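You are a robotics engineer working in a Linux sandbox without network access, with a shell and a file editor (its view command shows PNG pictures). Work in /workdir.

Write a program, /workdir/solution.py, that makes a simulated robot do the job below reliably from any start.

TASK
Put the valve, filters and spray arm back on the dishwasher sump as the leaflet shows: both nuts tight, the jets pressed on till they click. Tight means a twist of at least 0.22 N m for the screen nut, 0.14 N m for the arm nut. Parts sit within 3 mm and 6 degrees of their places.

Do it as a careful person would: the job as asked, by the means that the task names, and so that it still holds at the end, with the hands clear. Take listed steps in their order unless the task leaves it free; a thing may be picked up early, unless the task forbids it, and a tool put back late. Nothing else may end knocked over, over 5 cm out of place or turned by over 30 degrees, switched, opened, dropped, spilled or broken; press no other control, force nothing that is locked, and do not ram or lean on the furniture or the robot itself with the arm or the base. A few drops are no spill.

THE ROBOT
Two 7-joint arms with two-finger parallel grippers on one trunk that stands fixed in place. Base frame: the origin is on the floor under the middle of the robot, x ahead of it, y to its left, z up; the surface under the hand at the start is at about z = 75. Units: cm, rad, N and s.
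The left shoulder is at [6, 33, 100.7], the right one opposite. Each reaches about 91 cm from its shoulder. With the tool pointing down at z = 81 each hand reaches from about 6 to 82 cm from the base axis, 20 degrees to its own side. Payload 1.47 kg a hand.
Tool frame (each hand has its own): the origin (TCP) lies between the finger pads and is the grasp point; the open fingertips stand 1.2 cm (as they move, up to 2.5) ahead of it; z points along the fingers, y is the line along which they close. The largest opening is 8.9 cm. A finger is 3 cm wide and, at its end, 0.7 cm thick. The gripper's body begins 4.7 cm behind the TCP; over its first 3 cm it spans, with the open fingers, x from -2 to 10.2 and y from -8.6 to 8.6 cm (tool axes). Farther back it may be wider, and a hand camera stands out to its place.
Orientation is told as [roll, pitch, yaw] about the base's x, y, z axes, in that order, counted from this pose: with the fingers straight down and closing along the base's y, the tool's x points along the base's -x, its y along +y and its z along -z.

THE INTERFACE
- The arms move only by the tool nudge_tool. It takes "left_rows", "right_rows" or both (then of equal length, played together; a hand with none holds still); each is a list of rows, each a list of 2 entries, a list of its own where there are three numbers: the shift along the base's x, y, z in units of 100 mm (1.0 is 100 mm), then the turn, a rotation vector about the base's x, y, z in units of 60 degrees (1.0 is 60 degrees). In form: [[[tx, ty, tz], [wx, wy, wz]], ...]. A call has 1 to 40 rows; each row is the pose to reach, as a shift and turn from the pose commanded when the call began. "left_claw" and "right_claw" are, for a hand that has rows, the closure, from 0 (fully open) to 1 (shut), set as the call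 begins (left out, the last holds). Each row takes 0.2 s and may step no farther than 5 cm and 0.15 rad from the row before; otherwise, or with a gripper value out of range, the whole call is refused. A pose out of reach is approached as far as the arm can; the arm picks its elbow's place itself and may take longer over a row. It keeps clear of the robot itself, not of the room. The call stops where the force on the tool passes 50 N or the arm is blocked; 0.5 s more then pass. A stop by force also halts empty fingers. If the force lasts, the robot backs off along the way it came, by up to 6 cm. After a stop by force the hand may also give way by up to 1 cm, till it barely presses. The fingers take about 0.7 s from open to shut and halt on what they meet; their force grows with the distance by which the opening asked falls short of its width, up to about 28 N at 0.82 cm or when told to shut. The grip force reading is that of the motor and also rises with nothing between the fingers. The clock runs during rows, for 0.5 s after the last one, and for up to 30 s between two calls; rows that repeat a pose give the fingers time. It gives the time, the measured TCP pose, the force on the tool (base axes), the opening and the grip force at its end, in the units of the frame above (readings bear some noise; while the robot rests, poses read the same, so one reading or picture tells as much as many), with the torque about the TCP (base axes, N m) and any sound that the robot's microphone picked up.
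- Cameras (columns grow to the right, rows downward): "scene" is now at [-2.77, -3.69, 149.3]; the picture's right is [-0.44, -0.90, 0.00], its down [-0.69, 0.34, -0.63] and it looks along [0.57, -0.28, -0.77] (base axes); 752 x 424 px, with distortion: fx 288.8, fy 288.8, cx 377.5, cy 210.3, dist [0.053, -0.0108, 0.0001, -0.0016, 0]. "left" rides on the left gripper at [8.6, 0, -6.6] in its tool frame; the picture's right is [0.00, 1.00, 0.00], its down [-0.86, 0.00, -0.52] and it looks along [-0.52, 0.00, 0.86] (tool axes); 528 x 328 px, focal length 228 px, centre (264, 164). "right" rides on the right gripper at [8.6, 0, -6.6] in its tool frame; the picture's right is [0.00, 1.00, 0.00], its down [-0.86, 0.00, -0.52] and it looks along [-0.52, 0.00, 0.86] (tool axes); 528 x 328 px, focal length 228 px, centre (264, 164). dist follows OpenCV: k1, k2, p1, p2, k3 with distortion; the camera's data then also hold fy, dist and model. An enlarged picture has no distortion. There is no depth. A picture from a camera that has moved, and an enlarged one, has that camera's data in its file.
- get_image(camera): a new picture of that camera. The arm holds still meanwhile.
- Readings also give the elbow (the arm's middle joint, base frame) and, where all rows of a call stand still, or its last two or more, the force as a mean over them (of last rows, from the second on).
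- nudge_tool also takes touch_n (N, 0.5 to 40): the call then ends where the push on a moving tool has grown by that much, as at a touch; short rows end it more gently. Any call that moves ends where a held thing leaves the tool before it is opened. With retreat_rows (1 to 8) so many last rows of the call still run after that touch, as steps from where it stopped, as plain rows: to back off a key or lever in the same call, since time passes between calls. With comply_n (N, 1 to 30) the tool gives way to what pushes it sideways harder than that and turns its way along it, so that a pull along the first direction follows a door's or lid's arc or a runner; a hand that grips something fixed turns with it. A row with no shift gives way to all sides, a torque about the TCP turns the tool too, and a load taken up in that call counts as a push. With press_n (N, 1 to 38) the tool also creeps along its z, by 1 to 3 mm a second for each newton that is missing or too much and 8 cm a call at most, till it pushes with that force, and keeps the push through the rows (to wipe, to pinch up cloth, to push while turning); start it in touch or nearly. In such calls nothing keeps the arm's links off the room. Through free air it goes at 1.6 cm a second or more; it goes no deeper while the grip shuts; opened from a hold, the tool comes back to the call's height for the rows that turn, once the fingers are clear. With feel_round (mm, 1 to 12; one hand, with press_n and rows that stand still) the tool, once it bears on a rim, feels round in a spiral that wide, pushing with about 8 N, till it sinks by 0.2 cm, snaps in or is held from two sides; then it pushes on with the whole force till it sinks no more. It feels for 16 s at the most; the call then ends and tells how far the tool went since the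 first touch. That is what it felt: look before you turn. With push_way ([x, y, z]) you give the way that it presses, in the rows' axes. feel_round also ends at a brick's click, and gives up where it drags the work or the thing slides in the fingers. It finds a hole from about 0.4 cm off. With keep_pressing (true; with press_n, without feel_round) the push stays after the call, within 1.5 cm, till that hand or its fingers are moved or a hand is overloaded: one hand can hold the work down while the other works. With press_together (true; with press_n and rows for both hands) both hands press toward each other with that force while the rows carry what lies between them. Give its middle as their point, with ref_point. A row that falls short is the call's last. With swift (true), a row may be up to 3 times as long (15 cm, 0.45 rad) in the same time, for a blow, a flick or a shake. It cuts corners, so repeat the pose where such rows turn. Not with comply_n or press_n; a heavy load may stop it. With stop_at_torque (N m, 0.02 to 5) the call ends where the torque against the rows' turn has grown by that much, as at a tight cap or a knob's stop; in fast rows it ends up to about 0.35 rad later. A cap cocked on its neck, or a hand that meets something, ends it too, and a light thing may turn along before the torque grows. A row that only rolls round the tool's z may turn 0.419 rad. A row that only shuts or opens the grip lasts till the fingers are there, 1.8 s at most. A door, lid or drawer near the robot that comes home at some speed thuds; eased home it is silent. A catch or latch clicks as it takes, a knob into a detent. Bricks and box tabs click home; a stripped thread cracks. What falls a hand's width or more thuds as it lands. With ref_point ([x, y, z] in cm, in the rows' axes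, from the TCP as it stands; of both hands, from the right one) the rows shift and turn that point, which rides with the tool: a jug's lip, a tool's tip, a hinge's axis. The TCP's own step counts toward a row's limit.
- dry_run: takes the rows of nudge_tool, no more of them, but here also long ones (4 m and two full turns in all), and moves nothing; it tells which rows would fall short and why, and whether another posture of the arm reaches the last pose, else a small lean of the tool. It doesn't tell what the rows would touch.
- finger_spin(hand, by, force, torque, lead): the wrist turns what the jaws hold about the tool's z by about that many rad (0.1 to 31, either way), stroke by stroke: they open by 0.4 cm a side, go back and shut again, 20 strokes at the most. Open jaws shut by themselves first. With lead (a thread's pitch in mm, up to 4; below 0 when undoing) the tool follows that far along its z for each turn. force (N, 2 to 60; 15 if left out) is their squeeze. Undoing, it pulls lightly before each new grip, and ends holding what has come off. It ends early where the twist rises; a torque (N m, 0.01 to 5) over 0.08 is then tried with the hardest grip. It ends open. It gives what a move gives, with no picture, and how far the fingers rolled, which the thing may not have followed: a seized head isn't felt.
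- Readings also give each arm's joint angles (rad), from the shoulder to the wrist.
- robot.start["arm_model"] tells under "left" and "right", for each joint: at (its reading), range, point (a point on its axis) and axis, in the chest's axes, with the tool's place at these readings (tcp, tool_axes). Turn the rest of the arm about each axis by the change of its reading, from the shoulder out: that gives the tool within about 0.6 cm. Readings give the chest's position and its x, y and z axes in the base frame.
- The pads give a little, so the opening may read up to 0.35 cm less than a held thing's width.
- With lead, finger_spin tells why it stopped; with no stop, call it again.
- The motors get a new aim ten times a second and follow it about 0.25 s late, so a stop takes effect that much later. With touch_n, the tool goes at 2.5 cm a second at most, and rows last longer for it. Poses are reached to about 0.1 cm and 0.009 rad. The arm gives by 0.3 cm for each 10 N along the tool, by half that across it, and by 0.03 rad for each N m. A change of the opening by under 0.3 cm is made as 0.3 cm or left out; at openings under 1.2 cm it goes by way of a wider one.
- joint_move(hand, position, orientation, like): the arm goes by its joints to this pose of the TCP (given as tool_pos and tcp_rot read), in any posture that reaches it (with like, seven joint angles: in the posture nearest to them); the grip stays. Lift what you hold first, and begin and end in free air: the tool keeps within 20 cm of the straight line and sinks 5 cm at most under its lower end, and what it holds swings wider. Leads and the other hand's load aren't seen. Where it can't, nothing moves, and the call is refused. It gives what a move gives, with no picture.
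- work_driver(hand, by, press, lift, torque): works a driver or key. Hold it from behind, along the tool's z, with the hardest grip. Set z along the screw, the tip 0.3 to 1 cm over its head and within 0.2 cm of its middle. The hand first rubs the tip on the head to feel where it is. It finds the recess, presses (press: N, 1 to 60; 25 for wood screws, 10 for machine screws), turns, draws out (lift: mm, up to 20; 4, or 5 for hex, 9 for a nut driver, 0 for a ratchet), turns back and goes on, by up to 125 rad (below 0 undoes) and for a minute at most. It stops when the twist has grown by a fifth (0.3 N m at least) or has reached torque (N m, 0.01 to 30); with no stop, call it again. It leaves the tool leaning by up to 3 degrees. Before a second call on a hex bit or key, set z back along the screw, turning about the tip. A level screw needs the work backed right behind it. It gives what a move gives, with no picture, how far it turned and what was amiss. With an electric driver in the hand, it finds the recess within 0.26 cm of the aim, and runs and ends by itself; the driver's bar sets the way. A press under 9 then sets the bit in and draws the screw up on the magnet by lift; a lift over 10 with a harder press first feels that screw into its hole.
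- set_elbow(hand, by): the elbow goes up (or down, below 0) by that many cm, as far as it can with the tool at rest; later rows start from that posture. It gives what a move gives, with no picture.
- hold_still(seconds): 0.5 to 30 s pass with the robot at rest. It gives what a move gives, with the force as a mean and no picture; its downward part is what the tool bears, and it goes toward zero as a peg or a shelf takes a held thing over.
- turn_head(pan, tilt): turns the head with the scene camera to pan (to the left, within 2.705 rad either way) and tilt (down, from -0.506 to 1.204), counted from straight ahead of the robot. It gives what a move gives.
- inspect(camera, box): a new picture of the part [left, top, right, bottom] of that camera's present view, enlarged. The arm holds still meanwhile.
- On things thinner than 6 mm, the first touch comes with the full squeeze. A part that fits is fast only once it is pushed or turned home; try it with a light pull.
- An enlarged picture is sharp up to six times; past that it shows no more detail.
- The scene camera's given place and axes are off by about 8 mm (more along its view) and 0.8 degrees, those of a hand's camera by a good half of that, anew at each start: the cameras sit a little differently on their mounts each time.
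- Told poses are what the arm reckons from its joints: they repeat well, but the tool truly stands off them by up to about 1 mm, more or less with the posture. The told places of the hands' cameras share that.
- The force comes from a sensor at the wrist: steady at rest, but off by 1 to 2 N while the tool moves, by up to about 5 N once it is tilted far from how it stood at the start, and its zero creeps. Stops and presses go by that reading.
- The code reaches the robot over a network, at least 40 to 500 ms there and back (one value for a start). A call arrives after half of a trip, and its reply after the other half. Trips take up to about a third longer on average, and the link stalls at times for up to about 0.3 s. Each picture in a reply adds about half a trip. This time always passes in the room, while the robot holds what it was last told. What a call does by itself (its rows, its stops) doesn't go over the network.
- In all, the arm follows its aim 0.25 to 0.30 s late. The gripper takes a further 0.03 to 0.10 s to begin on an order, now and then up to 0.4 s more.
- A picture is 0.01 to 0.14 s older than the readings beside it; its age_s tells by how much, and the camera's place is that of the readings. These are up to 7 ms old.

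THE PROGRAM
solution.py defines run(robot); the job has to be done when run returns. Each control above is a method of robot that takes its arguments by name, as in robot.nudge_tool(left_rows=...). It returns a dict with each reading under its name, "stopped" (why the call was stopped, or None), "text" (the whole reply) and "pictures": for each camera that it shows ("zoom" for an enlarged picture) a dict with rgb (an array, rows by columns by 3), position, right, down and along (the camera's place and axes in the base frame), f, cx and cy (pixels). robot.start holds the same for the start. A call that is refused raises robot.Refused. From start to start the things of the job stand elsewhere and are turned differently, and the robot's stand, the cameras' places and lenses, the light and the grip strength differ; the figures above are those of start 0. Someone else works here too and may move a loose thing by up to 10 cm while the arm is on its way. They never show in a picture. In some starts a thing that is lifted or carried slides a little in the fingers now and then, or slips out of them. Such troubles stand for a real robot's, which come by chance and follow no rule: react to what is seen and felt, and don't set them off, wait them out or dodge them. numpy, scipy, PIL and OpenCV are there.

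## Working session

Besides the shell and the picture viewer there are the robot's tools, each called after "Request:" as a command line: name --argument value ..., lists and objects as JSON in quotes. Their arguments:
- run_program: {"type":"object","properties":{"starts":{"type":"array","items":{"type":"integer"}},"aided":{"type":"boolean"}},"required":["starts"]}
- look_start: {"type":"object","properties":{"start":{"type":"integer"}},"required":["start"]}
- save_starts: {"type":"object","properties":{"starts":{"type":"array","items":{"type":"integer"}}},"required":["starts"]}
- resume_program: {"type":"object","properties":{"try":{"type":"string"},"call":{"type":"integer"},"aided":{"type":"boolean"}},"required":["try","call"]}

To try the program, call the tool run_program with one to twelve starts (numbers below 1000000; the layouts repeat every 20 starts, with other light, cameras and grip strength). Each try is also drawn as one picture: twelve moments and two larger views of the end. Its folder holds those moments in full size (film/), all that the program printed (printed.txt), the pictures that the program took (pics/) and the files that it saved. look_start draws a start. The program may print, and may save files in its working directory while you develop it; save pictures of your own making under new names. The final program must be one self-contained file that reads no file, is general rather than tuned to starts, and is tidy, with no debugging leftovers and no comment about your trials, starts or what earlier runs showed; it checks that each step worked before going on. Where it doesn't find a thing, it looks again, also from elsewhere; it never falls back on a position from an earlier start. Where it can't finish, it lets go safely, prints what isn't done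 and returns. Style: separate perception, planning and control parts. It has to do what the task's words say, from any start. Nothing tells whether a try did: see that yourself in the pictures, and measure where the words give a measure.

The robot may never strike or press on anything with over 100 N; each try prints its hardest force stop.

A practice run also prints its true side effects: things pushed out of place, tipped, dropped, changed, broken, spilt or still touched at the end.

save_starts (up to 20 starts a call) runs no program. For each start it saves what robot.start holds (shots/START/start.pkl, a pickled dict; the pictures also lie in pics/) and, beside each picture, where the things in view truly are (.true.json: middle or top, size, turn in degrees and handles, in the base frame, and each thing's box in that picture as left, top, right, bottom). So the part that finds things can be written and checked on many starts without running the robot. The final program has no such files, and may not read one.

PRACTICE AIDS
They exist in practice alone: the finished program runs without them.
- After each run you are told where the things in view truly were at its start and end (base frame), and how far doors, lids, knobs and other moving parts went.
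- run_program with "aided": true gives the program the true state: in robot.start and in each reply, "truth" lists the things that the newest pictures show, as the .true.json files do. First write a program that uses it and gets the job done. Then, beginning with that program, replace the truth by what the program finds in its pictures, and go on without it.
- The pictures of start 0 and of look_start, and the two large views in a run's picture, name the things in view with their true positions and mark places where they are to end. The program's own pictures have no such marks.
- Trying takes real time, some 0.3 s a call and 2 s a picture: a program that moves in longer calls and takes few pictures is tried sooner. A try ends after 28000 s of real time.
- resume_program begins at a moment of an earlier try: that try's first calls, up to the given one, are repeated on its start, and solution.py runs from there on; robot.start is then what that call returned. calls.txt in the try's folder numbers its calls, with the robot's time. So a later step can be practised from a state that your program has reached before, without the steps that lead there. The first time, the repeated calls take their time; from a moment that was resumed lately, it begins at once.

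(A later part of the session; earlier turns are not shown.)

Request:
run_program --starts '[0,1,2,3,4,5,6,7,8,9,10,11]' --aided true

```text
start 0: the program ran to its end; ended at 297 s after 122 calls; force stops 0; side effects: none; picture: runs/056_start0/film.png
truly, at the start (base frame, cm): check valve middle [48.3, -29.0, 76.3], turned 135.0 degrees; filter screen middle [94.4, -35.2, 75.9], turned -24.0 degrees; fine filter middle [45.3, -44.7, 77.8], turned -165.0 degrees; coarse filter middle [31.4, -31.6, 78.0], turned -145.0 degrees; thrust ring middle [34.0, -45.8, 75.4], turned -93.0 degrees; spray arm middle [59.7, -20.3, 76.1], turned -178.0 degrees; thrust ring middle [40.1, -20.0, 75.4], turned -177.0 degrees; screen nut middle [39.9, -27.4, 75.9], turned -119.0 degrees; arm nut middle [42.2, -35.6, 76.0], turned 104.0 degrees; spray jet middle [63.8, -49.5, 75.7], turned 20.0 degrees; spray jet middle [32.3, -50.5, 75.7], turned -150.0 degrees; dishwasher leaflet middle [58.9, -65.2, 88.3], turned 179.0 degrees
truly, at the end (base frame, cm): check valve middle [48.3, -29.0, 76.3], turned 135.0 degrees; filter screen middle [72.0, -35.0, 82.1], turned 0.0 degrees; fine filter middle [45.3, -44.7, 77.8], turned -165.0 degrees; coarse filter middle [31.4, -31.6, 78.0], turned -145.0 degrees; thrust ring middle [34.0, -45.8, 75.4], turned -93.0 degrees; spray arm middle [59.7, -20.3, 76.1], turned -178.0 degrees; thrust ring middle [40.1, -20.0, 75.4], turned -177.0 degrees; screen nut middle [39.9, -27.4, 75.9], turned -119.0 degrees; arm nut middle [42.2, -35.6, 76.0], turned 104.0 degrees; spray jet middle [63.8, -49.5, 75.7], turned 20.0 degrees; dishwasher sump middle [67.0, -37.1, 81.4], turned -180.0 degrees; dishwasher leaflet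 middle [58.9, -65.2, 88.3], turned 179.0 degrees
test drop
test drop
screen taken

start 1: the program ran to its end; ended at 271 s after 106 calls; force stops 0; side effects: none; picture: runs/056_start1/film.png
truly, at the start (base frame, cm): check valve middle [40.1, -16.3, 76.3], turned 35.0 degrees; filter screen middle [93.0, -28.8, 75.9], turned 8.0 degrees; fine filter middle [50.0, -33.6, 77.8], turned -179.0 degrees; coarse filter middle [38.2, -26.9, 78.0], turned -86.0 degrees; thrust ring middle [45.2, -26.5, 75.4], turned 143.0 degrees; spray arm middle [67.7, -12.7, 76.1], turned -179.0 degrees; thrust ring middle [39.6, -42.2, 75.4], turned -122.0 degrees; screen nut middle [45.5, -54.4, 75.9], turned 135.0 degrees; arm nut middle [34.2, -10.7, 76.0], turned -85.0 degrees; spray jet middle [51.5, -22.0, 75.7], turned 126.0 degrees; spray jet middle [47.7, -8.1, 75.7], turned 162.0 degrees; dishwasher leaflet middle [75.1, -50.2, 88.3], turned -174.0 degrees; dishwasher sump middle [67.0, -27.2, 81.4], turned -180.0 degrees
truly, at the end (base frame, cm): check valve middle [40.1, -16.3, 76.3], turned 35.0 degrees; filter screen middle [90.8, -22.3, 75.9], turned 23.0 degrees; fine filter middle [50.0, -33.6, 77.8], turned -179.0 degrees; coarse filter middle [38.2, -26.9, 78.0], turned -86.0 degrees; thrust ring middle [45.2, -26.5, 75.4], turned 143.0 degrees; spray arm middle [67.7, -12.7, 76.1], turned -179.0 degrees; thrust ring middle [39.6, -42.2, 75.4], turned -122.0 degrees; screen nut middle [45.5, -54.4, 75.9], turned 135.0 degrees; arm nut middle [34.2, -10.7, 76.0], turned -85.0 degrees; spray jet middle [51.5, -22.0, 75.7], turned 126.0 degrees; spray jet middle [47.7, -8.1, 75.7], turned 162.0 degrees; dishwasher sump middle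 [67.0, -27.2, 81.4], turned 180.0 degrees; dishwasher leaflet middle [75.1, -50.2, 88.3], turned -174.0 degrees
test drop
test drop
the hand has no room to grip the screen
the hand has no room to grip the screen

start 2: the program ran to its end; ended at 410 s after 122 calls; force stops 0; side effects: none; picture: runs/056_start2/film.png
truly, at the start (base frame, cm): check valve middle [41.0, -11.5, 76.3], turned -171.0 degrees; filter screen middle [90.7, -34.4, 75.9], turned -75.0 degrees; fine filter middle [32.4, -16.2, 77.8], turned 88.0 degrees; coarse filter middle [33.7, -37.7, 78.0], turned 103.0 degrees; thrust ring middle [34.7, -24.5, 75.4], turned 163.0 degrees; spray arm middle [67.0, -17.0, 76.1], turned 180.0 degrees; thrust ring middle [43.1, -19.7, 75.4], turned 138.0 degrees; screen nut middle [50.2, -36.1, 75.9], turned 12.0 degrees; arm nut middle [41.3, -26.5, 76.0], turned 101.0 degrees; spray jet middle [49.7, -23.4, 75.7], turned -82.0 degrees; spray jet middle [49.3, -15.5, 75.7], turned 120.0 degrees; dishwasher sump middle [67.0, -32.2, 81.4], turned -180.0 degrees
truly, at the end (base frame, cm): check valve middle [41.0, -11.5, 76.3], turned -171.0 degrees; filter screen middle [72.1, -32.3, 87.1], turned -86.0 degrees; fine filter middle [32.4, -16.2, 77.8], turned 88.0 degrees; coarse filter middle [33.7, -37.7, 78.0], turned 103.0 degrees; thrust ring middle [34.7, -24.5, 75.4], turned 163.0 degrees; spray arm middle [67.0, -17.0, 76.1], turned 180.0 degrees; thrust ring middle [43.1, -19.7, 75.4], turned 138.0 degrees; screen nut middle [50.2, -36.1, 75.9], turned 12.0 degrees; arm nut middle [41.3, -26.5, 76.0], turned 101.0 degrees; spray jet middle [49.7, -23.4, 75.7], turned -82.0 degrees; spray jet middle [49.3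, -15.5, 75.7], turned 120.0 degrees; dishwasher sump middle [67.0, -32.1, 81.4], turned -180.0 degrees; dishwasher leaflet middle [79.6, -60.7, 88.3], turned 173.0 degrees
test drop
test drop
the hand has no room to grip the screen
the hand has no room to grip the screen

start 3: the program ran to its end; ended at 299 s after 116 calls; force stops 0; side effects: none; picture: runs/056_start3/film.png
truly, at the start (base frame, cm): check valve middle [42.4, -13.9, 76.3], turned 37.0 degrees; filter screen middle [87.6, -28.5, 75.9], turned -5.0 degrees; fine filter middle [43.2, -46.1, 77.8], turned -159.0 degrees; coarse filter middle [28.2, -35.8, 78.0], turned 25.0 degrees; thrust ring middle [28.2, -28.1, 75.4], turned -36.0 degrees; spray arm middle [62.0, -17.0, 76.1], turned 180.0 degrees; thrust ring middle [29.4, -17.3, 75.4], turned -74.0 degrees; screen nut middle [42.6, -31.2, 75.9], turned -33.0 degrees; arm nut middle [36.5, -21.3, 76.0], turned -49.0 degrees; spray jet middle [39.4, -38.4, 75.7], turned 112.0 degrees; spray jet middle [34.4, -31.8, 75.7], turned 62.0 degrees; dishwasher leaflet middle [71.4, -61.1, 88.3], turned -175.0 degrees; dishwasher sump middle [62.0, -32.2, 81.4], turned -180.0 degrees
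truly, at the end (base frame, cm): check valve middle [42.4, -13.9, 76.3], turned 37.0 degrees; filter screen middle [64.5, -27.6, 82.1], turned 90.0 degrees; fine filter middle [43.2, -46.1, 77.8], turned -159.0 degrees; coarse filter middle [28.2, -35.8, 78.0], turned 25.0 degrees; thrust ring middle [28.2, -28.1, 75.4], turned -36.0 degrees; spray arm middle [62.0, -17.0, 76.1], turned 180.0 degrees; thrust ring middle [29.4, -17.3, 75.4], turned -74.0 degrees; screen nut middle [42.6, -31.2, 75.9], turned -33.0 degrees; arm nut middle [36.5, -21.3, 76.0], turned -49.0 degrees; spray jet middle [39.4, -38.4, 75.7], turned 112.0 degrees; spray jet middle [34.4, -31.8, 75.7], turned 62.0 degrees; dishwasher sump middle [62.0, -32.2, 81.4], turned 180.0 degrees; dishwasher leaflet middle [71.4, -61.1, 88.3], turned -175.0 degrees
test drop
test drop
screen taken

start 4: the program ran to its end; ended at 312 s after 114 calls; force stops 0; side effects: none; picture: runs/056_start4/film.png
truly, at the start (base frame, cm): check valve middle [31.0, -39.9, 76.3], turned 35.0 degrees; filter screen middle [93.3, -32.1, 75.9], turned 32.0 degrees; fine filter middle [48.5, -36.9, 77.8], turned -167.0 degrees; coarse filter middle [39.1, -30.9, 78.0], turned 106.0 degrees; thrust ring middle [50.7, -23.6, 75.4], turned 99.0 degrees; spray arm middle [62.8, -10.7, 76.1], turned -175.0 degrees; thrust ring middle [31.7, -9.2, 75.4], turned 165.0 degrees; screen nut middle [37.8, -40.2, 75.9], turned -95.0 degrees; arm nut middle [38.2, -19.8, 76.0], turned -57.0 degrees; spray jet middle [40.6, -50.8, 75.7], turned -73.0 degrees; spray jet middle [31.6, -23.3, 75.7], turned -124.0 degrees; dishwasher sump middle [67.0, -27.2, 81.4], turned -180.0 degrees
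truly, at the end (base frame, cm): check valve middle [31.0, -39.9, 76.3], turned 35.0 degrees; filter screen middle [69.6, -27.5, 82.1], turned -90.0 degrees; fine filter middle [48.5, -36.9, 77.8], turned -167.0 degrees; coarse filter middle [39.1, -30.9, 78.0], turned 106.0 degrees; thrust ring middle [50.7, -23.6, 75.4], turned 99.0 degrees; spray arm middle [62.8, -10.7, 76.1], turned -175.0 degrees; thrust ring middle [31.7, -9.2, 75.4], turned 165.0 degrees; screen nut middle [37.8, -40.2, 75.9], turned -95.0 degrees; arm nut middle [38.2, -19.8, 76.0], turned -57.0 degrees; spray jet middle [40.6, -50.8, 75.7], turned -73.0 degrees; spray jet middle [31.6, -23.3, 75.7], turned -124.0 degrees; dishwasher sump middle [67.0, -27.2, 81.4], turned -180.0 degrees; dishwasher leaflet middle [76.8, -56.8, 88.3], turned -177.0 degrees
test drop
test drop
screen taken

start 5: the program ran to its end; ended at 334 s after 113 calls; force stops 0; side effects: none; picture: runs/056_start5/film.png
truly, at the start (base frame, cm): check valve middle [37.5, -18.4, 76.3], turned -58.0 degrees; filter screen middle [84.4, -32.8, 75.9], turned -84.0 degrees; fine filter middle [44.4, -27.7, 77.8], turned 112.0 degrees; coarse filter middle [33.9, -24.4, 78.0], turned 159.0 degrees; thrust ring middle [36.4, -36.2, 75.4], turned -120.0 degrees; spray arm middle [66.6, -15.4, 76.1], turned -177.0 degrees; thrust ring middle [23.2, -10.5, 75.4], turned -38.0 degrees; screen nut middle [38.8, -54.2, 75.9], turned 24.0 degrees; arm nut middle [50.2, -46.8, 76.0], turned -95.0 degrees; spray jet middle [39.9, -13.1, 75.7], turned -92.0 degrees; spray jet middle [45.8, -19.1, 75.7], turned -43.0 degrees; dishwasher leaflet middle [68.0, -61.9, 88.3], turned 178.0 degrees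; dishwasher sump middle [62.0, -32.2, 81.4], turned -180.0 degrees
truly, at the end (base frame, cm): check valve middle [37.5, -18.4, 76.3], turned -58.0 degrees; filter screen middle [84.4, -32.8, 75.9], turned -84.0 degrees; fine filter middle [44.4, -27.7, 77.8], turned 112.0 degrees; coarse filter middle [33.9, -24.4, 78.0], turned 159.0 degrees; thrust ring middle [36.4, -36.2, 75.4], turned -120.0 degrees; spray arm middle [63.8, -13.1, 76.1], turned 174.0 degrees; thrust ring middle [23.2, -10.5, 75.4], turned -38.0 degrees; screen nut middle [38.8, -54.2, 75.9], turned 24.0 degrees; arm nut middle [50.2, -46.8, 76.0], turned -95.0 degrees; spray jet middle [39.9, -13.1, 75.7], turned -92.0 degrees; spray jet middle [45.8, -19.1, 75.7], turned -43.0 degrees; dishwasher sump middle [62.0, -32.2, 81.4], turned -180.0 degrees; dishwasher leaflet middle [68.0, -61.9, 88.3], turned 178.0 degrees
the spray arm isn't where it was
the hand has no room to grip the spray arm
test drop
test drop

start 6: the program ran to its end; ended at 532 s after 176 calls; force stops 0; side effects: none; picture: runs/056_start6/film.png
truly, at the start (base frame, cm): check valve middle [34.9, -13.6, 76.3], turned 28.0 degrees; filter screen middle [92.9, -32.8, 75.9], turned -79.0 degrees; fine filter middle [49.1, -34.2, 77.8], turned -172.0 degrees; coarse filter middle [34.0, -41.8, 78.0], turned 157.0 degrees; thrust ring middle [50.1, -27.4, 75.4], turned -1.0 degrees; spray arm middle [65.2, -11.9, 76.1], turned 180.0 degrees; thrust ring middle [32.9, -26.0, 75.4], turned -49.0 degrees; screen nut middle [43.4, -25.4, 75.9], turned 26.0 degrees; arm nut middle [45.1, -17.6, 76.0], turned 115.0 degrees; spray jet middle [83.1, -7.4, 75.7], turned -163.0 degrees; spray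 jet middle [45.7, -48.7, 75.7], turned 111.0 degrees; dishwasher leaflet middle [70.1, -58.5, 88.3], turned -177.0 degrees; dishwasher sump middle [67.0, -27.2, 81.4], turned -180.0 degrees
truly, at the end (base frame, cm): check valve middle [34.9, -13.6, 76.3], turned 28.0 degrees; filter screen middle [92.9, -32.8, 75.9], turned -79.0 degrees; fine filter middle [49.1, -34.2, 77.8], turned -172.0 degrees; coarse filter middle [34.0, -41.8, 78.0], turned 157.0 degrees; thrust ring middle [50.1, -27.4, 75.4], turned -1.0 degrees; spray arm middle [61.4, -19.7, 81.6], turned -150.0 degrees; thrust ring middle [32.9, -26.0, 75.4], turned -49.0 degrees; screen nut middle [43.4, -25.4, 75.9], turned 26.0 degrees; arm nut middle [45.1, -17.6, 76.0], turned 115.0 degrees; spray jet middle [83.1, -7.4, 75.7], turned -163.0 degrees; spray jet middle [45.7, -48.7, 75.7], turned 111.0 degrees; dishwasher sump middle [67.0, -27.1, 81.4], turned -180.0 degrees; dishwasher leaflet middle [70.1, -58.5, 88.3], turned -177.0 degrees
test drop
the hand has no room to grip the spray arm
the spray arm isn't where it was
test drop

start 7: the program ran to its end; ended at 336 s after 110 calls; force stops 0; side effects: wu arm on the floor; picture: runs/056_start7/film.png
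truly, at the start (base frame, cm): check valve middle [41.8, -15.5, 76.3], turned 119.0 degrees; filter screen middle [85.8, -31.8, 75.9], turned 96.0 degrees; fine filter middle [40.7, -49.2, 77.8], turned 15.0 degrees; coarse filter middle [26.5, -39.9, 78.0], turned 107.0 degrees; thrust ring middle [33.9, -27.1, 75.4], turned 93.0 degrees; spray arm middle [61.1, -17.8, 76.1], turned -179.0 degrees; thrust ring middle [27.0, -15.8, 75.4], turned 160.0 degrees; screen nut middle [42.8, -35.6, 75.9], turned 22.0 degrees; arm nut middle [34.1, -16.2, 76.0], turned 85.0 degrees; spray jet middle [31.5, -21.4, 75.7], turned 36.0 degrees; spray jet middle [35.6, -42.8, 75.7], turned -76.0 degrees; dishwasher leaflet middle [73.9, -61.7, 88.3], turned -159.0 degrees; dishwasher sump middle [62.0, -32.2, 81.4], turned -180.0 degrees
truly, at the end (base frame, cm): check valve middle [41.8, -15.5, 76.3], turned 119.0 degrees; filter screen middle [85.8, -31.8, 75.9], turned 96.0 degrees; fine filter middle [40.7, -49.2, 77.8], turned 15.0 degrees; coarse filter middle [26.5, -39.9, 78.0], turned 107.0 degrees; thrust ring middle [33.9, -27.1, 75.4], turned 93.0 degrees; spray arm middle [66.4, 17.4, 1.1], turned 170.0 degrees; thrust ring middle [27.0, -15.8, 75.4], turned 160.0 degrees; screen nut middle [42.8, -35.6, 75.9], turned 22.0 degrees; arm nut middle [34.1, -16.2, 76.0], turned 85.0 degrees; spray jet middle [31.5, -21.4, 75.7], turned 36.0 degrees; spray jet middle [35.6, -42.8, 75.7], turned -76.0 degrees; dishwasher sump middle [62.0, -32.1, 81.4], turned -180.0 degrees; dishwasher leaflet middle [73.9, -61.7, 88.3], turned -159.0 degrees
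test drop
test drop
no spray arm is to be seen

start 8: the program ran to its end; ended at 623 s after 180 calls; force stops 0; side effects: none; picture: runs/056_start8/film.png
truly, at the start (base frame, cm): check valve middle [39.8, -26.0, 76.3], turned -10.0 degrees; filter screen middle [88.5, -33.3, 75.9], turned 35.0 degrees; fine filter middle [35.2, -51.2, 77.8], turned 75.0 degrees; coarse filter middle [43.6, -35.7, 78.0], turned 110.0 degrees; thrust ring middle [25.7, -16.6, 75.4], turned 99.0 degrees; spray arm middle [60.7, -16.6, 76.1], turned 176.0 degrees; thrust ring middle [37.6, -18.5, 75.4], turned -108.0 degrees; screen nut middle [30.7, -23.4, 75.9], turned 180.0 degrees; arm nut middle [28.8, -32.1, 76.0], turned -167.0 degrees; spray jet middle [36.2, -34.2, 75.7], turned -97.0 degrees; spray jet middle [36.8, -42.3, 75.7], turned 49.0 degrees; dishwasher sump middle [62.0, -32.2, 81.4], turned -180.0 degrees; dishwasher leaflet middle [63.1, -61.0, 88.3], turned 166.0 degrees
truly, at the end (base frame, cm): check valve middle [39.8, -26.0, 76.3], turned -10.0 degrees; filter screen middle [66.0, -32.0, 82.1], turned -54.0 degrees; fine filter middle [35.2, -51.2, 77.8], turned 75.0 degrees; coarse filter middle [43.6, -35.7, 78.0], turned 110.0 degrees; thrust ring middle [25.7, -16.6, 75.4], turned 99.0 degrees; spray arm middle [55.9, -18.2, 76.1], turned 17.0 degrees; thrust ring middle [37.5, -18.8, 75.4], turned -108.0 degrees; screen nut middle [30.7, -23.4, 75.9], turned 180.0 degrees; arm nut middle [28.8, -32.1, 76.0], turned -167.0 degrees; spray jet middle [36.2, -34.2, 75.7], turned -97.0 degrees; spray jet middle [36.8, -42.3, 75.7], turned 49.0 degrees; dishwasher sump middle [62.0, -32.2, 81.4], turned 180.0 degrees
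screen taken
test drop
the hand has no room to grip the spray arm
the hand has no room to grip the spray arm

start 9: the program ran to its end; ended at 459 s after 160 calls; force stops 0; side effects: none; picture: runs/056_start9/film.png
truly, at the start (base frame, cm): check valve middle [41.8, -10.9, 76.3], turned 41.0 degrees; filter screen middle [91.7, -28.2, 75.9], turned -87.0 degrees; fine filter middle [50.0, -36.3, 77.8], turned 168.0 degrees; coarse filter middle [46.0, -56.1, 78.0], turned 140.0 degrees; thrust ring middle [46.5, -19.5, 75.4], turned 35.0 degrees; spray arm middle [67.4, -10.1, 76.1], turned 177.0 degrees; thrust ring middle [49.5, -27.0, 75.4], turned -167.0 degrees; screen nut middle [36.5, -22.0, 75.9], turned -133.0 degrees; arm nut middle [35.7, -44.5, 76.0], turned 109.0 degrees; spray jet middle [40.6, -15.6, 75.7], turned -165.0 degrees; spray jet middle [37.6, -9.8, 75.7], turned -4.0 degrees; dishwasher sump middle [67.0, -27.2, 81.4], turned -180.0 degrees
truly, at the end (base frame, cm): check valve middle [41.8, -10.9, 76.3], turned 41.0 degrees; filter screen middle [69.6, -27.4, 82.1], turned -90.0 degrees; fine filter middle [50.0, -36.3, 77.8], turned 168.0 degrees; coarse filter middle [46.0, -56.1, 78.0], turned 140.0 degrees; thrust ring middle [46.5, -19.5, 75.4], turned 35.0 degrees; spray arm middle [69.5, -25.0, 84.0], turned -180.0 degrees; thrust ring middle [49.5, -27.0, 75.4], turned -167.0 degrees; screen nut middle [36.5, -22.0, 75.9], turned -133.0 degrees; arm nut middle [35.7, -44.5, 76.0], turned 109.0 degrees; spray jet middle [40.6, -15.6, 75.7], turned -165.0 degrees; spray jet middle [37.6, -9.8, 75.7], turned -4.0 degrees; dishwasher sump middle [67.0, -27.1, 81.4], turned -180.0 degrees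; dishwasher leaflet middle [78.7, -54.4, 88.3], turned 179.0 degrees
the screen slipped out of the fingers
screen taken
test drop
spray arm taken

start 10: the program ran to its end; ended at 289 s after 119 calls; force stops 0; side effects: none; picture: runs/056_start10/film.png
truly, at the start (base frame, cm): check valve middle [46.6, -42.7, 76.3], turned 119.0 degrees; filter screen middle [88.8, -38.3, 75.9], turned 73.0 degrees; fine filter middle [35.6, -59.9, 77.8], turned 156.0 degrees; coarse filter middle [43.9, -33.1, 78.0], turned 25.0 degrees; thrust ring middle [32.0, -22.6, 75.4], turned 134.0 degrees; spray arm middle [60.2, -21.4, 76.1], turned -178.0 degrees; thrust ring middle [39.6, -26.3, 75.4], turned 170.0 degrees; screen nut middle [33.8, -34.7, 75.9], turned 101.0 degrees; arm nut middle [32.0, -49.1, 76.0], turned 102.0 degrees; spray jet middle [33.6, -40.3, 75.7], turned 87.0 degrees; spray jet middle [40.3, -42.3, 75.7], turned 128.0 degrees; dishwasher leaflet middle [62.6, -66.6, 88.3], turned -176.0 degrees
truly, at the end (base frame, cm): check valve middle [46.6, -42.7, 76.3], turned 119.0 degrees; filter screen middle [88.8, -38.3, 75.9], turned 73.0 degrees; fine filter middle [35.6, -59.9, 77.8], turned 156.0 degrees; coarse filter middle [43.9, -33.1, 78.0], turned 25.0 degrees; thrust ring middle [32.0, -22.6, 75.4], turned 134.0 degrees; spray arm middle [64.6, -35.0, 84.0], turned 180.0 degrees; thrust ring middle [39.6, -26.3, 75.4], turned 170.0 degrees; screen nut middle [33.8, -34.7, 75.9], turned 101.0 degrees; arm nut middle [32.0, -49.1, 76.0], turned 102.0 degrees; spray jet middle [33.6, -40.3, 75.7], turned 87.0 degrees; spray jet middle [58.6, -35.0, 85.2], turned 132.0 degrees; dishwasher sump middle [62.0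, -37.2, 81.4], turned -180.0 degrees; dishwasher leaflet middle [62.6, -66.6, 88.3], turned -176.0 degrees
spray arm taken
jet fetched

start 11: the program ran to its end; ended at 255 s after 110 calls; force stops 0; side effects: none; picture: runs/056_start11/film.png
truly, at the start (base frame, cm): check valve middle [34.7, -10.0, 76.3], turned -178.0 degrees; filter screen middle [94.1, -24.2, 75.9], turned -21.0 degrees; fine filter middle [48.9, -40.4, 77.8], turned 176.0 degrees; coarse filter middle [35.8, -30.2, 78.0], turned 2.0 degrees; thrust ring middle [39.7, -16.6, 75.4], turned 21.0 degrees; spray arm middle [64.3, -11.5, 76.1], turned 176.0 degrees; thrust ring middle [43.0, -22.8, 75.4], turned 103.0 degrees; screen nut middle [33.0, -47.4, 75.9], turned -175.0 degrees; arm nut middle [29.6, -25.4, 76.0], turned -178.0 degrees; spray jet middle [57.6, -41.6, 75.7], turned -4.0 degrees; spray jet middle [51.7, -25.0, 75.7], turned -177.0 degrees; dishwasher sump middle [67.0, -27.2, 81.4], turned -180.0 degrees
truly, at the end (base frame, cm): check valve middle [34.7, -10.0, 76.3], turned -178.0 degrees; filter screen middle [94.1, -24.2, 75.9], turned -21.0 degrees; fine filter middle [48.9, -40.4, 77.8], turned 176.0 degrees; coarse filter middle [35.8, -30.2, 78.0], turned 2.0 degrees; thrust ring middle [39.7, -16.6, 75.4], turned 21.0 degrees; spray arm middle [69.6, -25.0, 84.0], turned -179.0 degrees; thrust ring middle [43.0, -22.8, 75.4], turned 103.0 degrees; screen nut middle [33.0, -47.4, 75.9], turned -175.0 degrees; arm nut middle [29.6, -25.4, 76.0], turned -178.0 degrees; spray jet middle [62.7, -24.9, 85.2], turned -6.0 degrees; spray jet middle [51.7, -25.0, 75.7], turned -177.0 degrees; dishwasher sump middle [67.0, -27.1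, 81.4], turned -180.0 degrees; dishwasher leaflet middle [63.9, -57.7, 88.3], turned 173.0 degrees
spray arm taken
jet fetched
```

```bash
cd /workdir; ls src dev; cat dev/mk.sh; wc -l src/*.py
```

```text
dev:
ba0.py
ba1.py
base.py
c1.py
cal.pkl
cal2.pkl
cal_053_start428.pkl
cal_053_start514.pkl
dbg.py
drop.py
e1.py
ed.py
final_043.py
final_051.py
g.py
g5.pkl
geo.py
h428.py
h514.py
j1.py
j2.py
jetlib.py
k.py
lay.py
lay2.py
lib.py
log.py
m1.py
m6.py
mg.py
mk.sh
mkres.py
mont.py
o1.py
o2.py
o3.py
o4.py
off.py
ovs.py
p1.py
p2.py
p3.py
q1.py
q2.py
q3.py
q4.py
q5.py
q6.py
q7.py
r2.py
replay.py
s1.py
s2.py
s3.py
s4.py
sheet.py
show13.py
show13b.py
st1.py
st2.py
st3.py
st4.py
t1.py
t10.py
t11.py
t12.py
t13.py
t14.py
t15.py
t2.py
t3.py
t4.py
t5.py
t6.py
t7.py
t8.py
t9.py
v1.py
v2.py
v3.py
vis0.py
vs.py
x1.py
x10.py
x11.py
x12.py
x13.py
x14.py
x15.py
x16.py
x17.py
x18.py
x2.py
x20.py
x3.py
x4.py
x5.py
x6.py
x7.py
x8.py
x9.py
y1.py
y2.py

src:
00_head.py
10_models.py
20_views.py
30_arm.py
35_plan.py
40_control.py
50_job.py
#!/bin/sh
cd /workdir && if [ "$1" = final ]; then cat src/*.py > solution.py; else cat src/*.py dev/log.py $1 > solution.py; fi && python3 -c "import ast;ast.parse(open('/workdir/solution.py').read())" && cd /tmp && python3 -c "exec(open('/workdir/solution.py').read())" && echo ok
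   14 src/00_head.py
  386 src/10_models.py
  456 src/20_views.py
   55 src/30_arm.py
  250 src/35_plan.py
  173 src/40_control.py
  600 src/50_job.py
 1934 total
```

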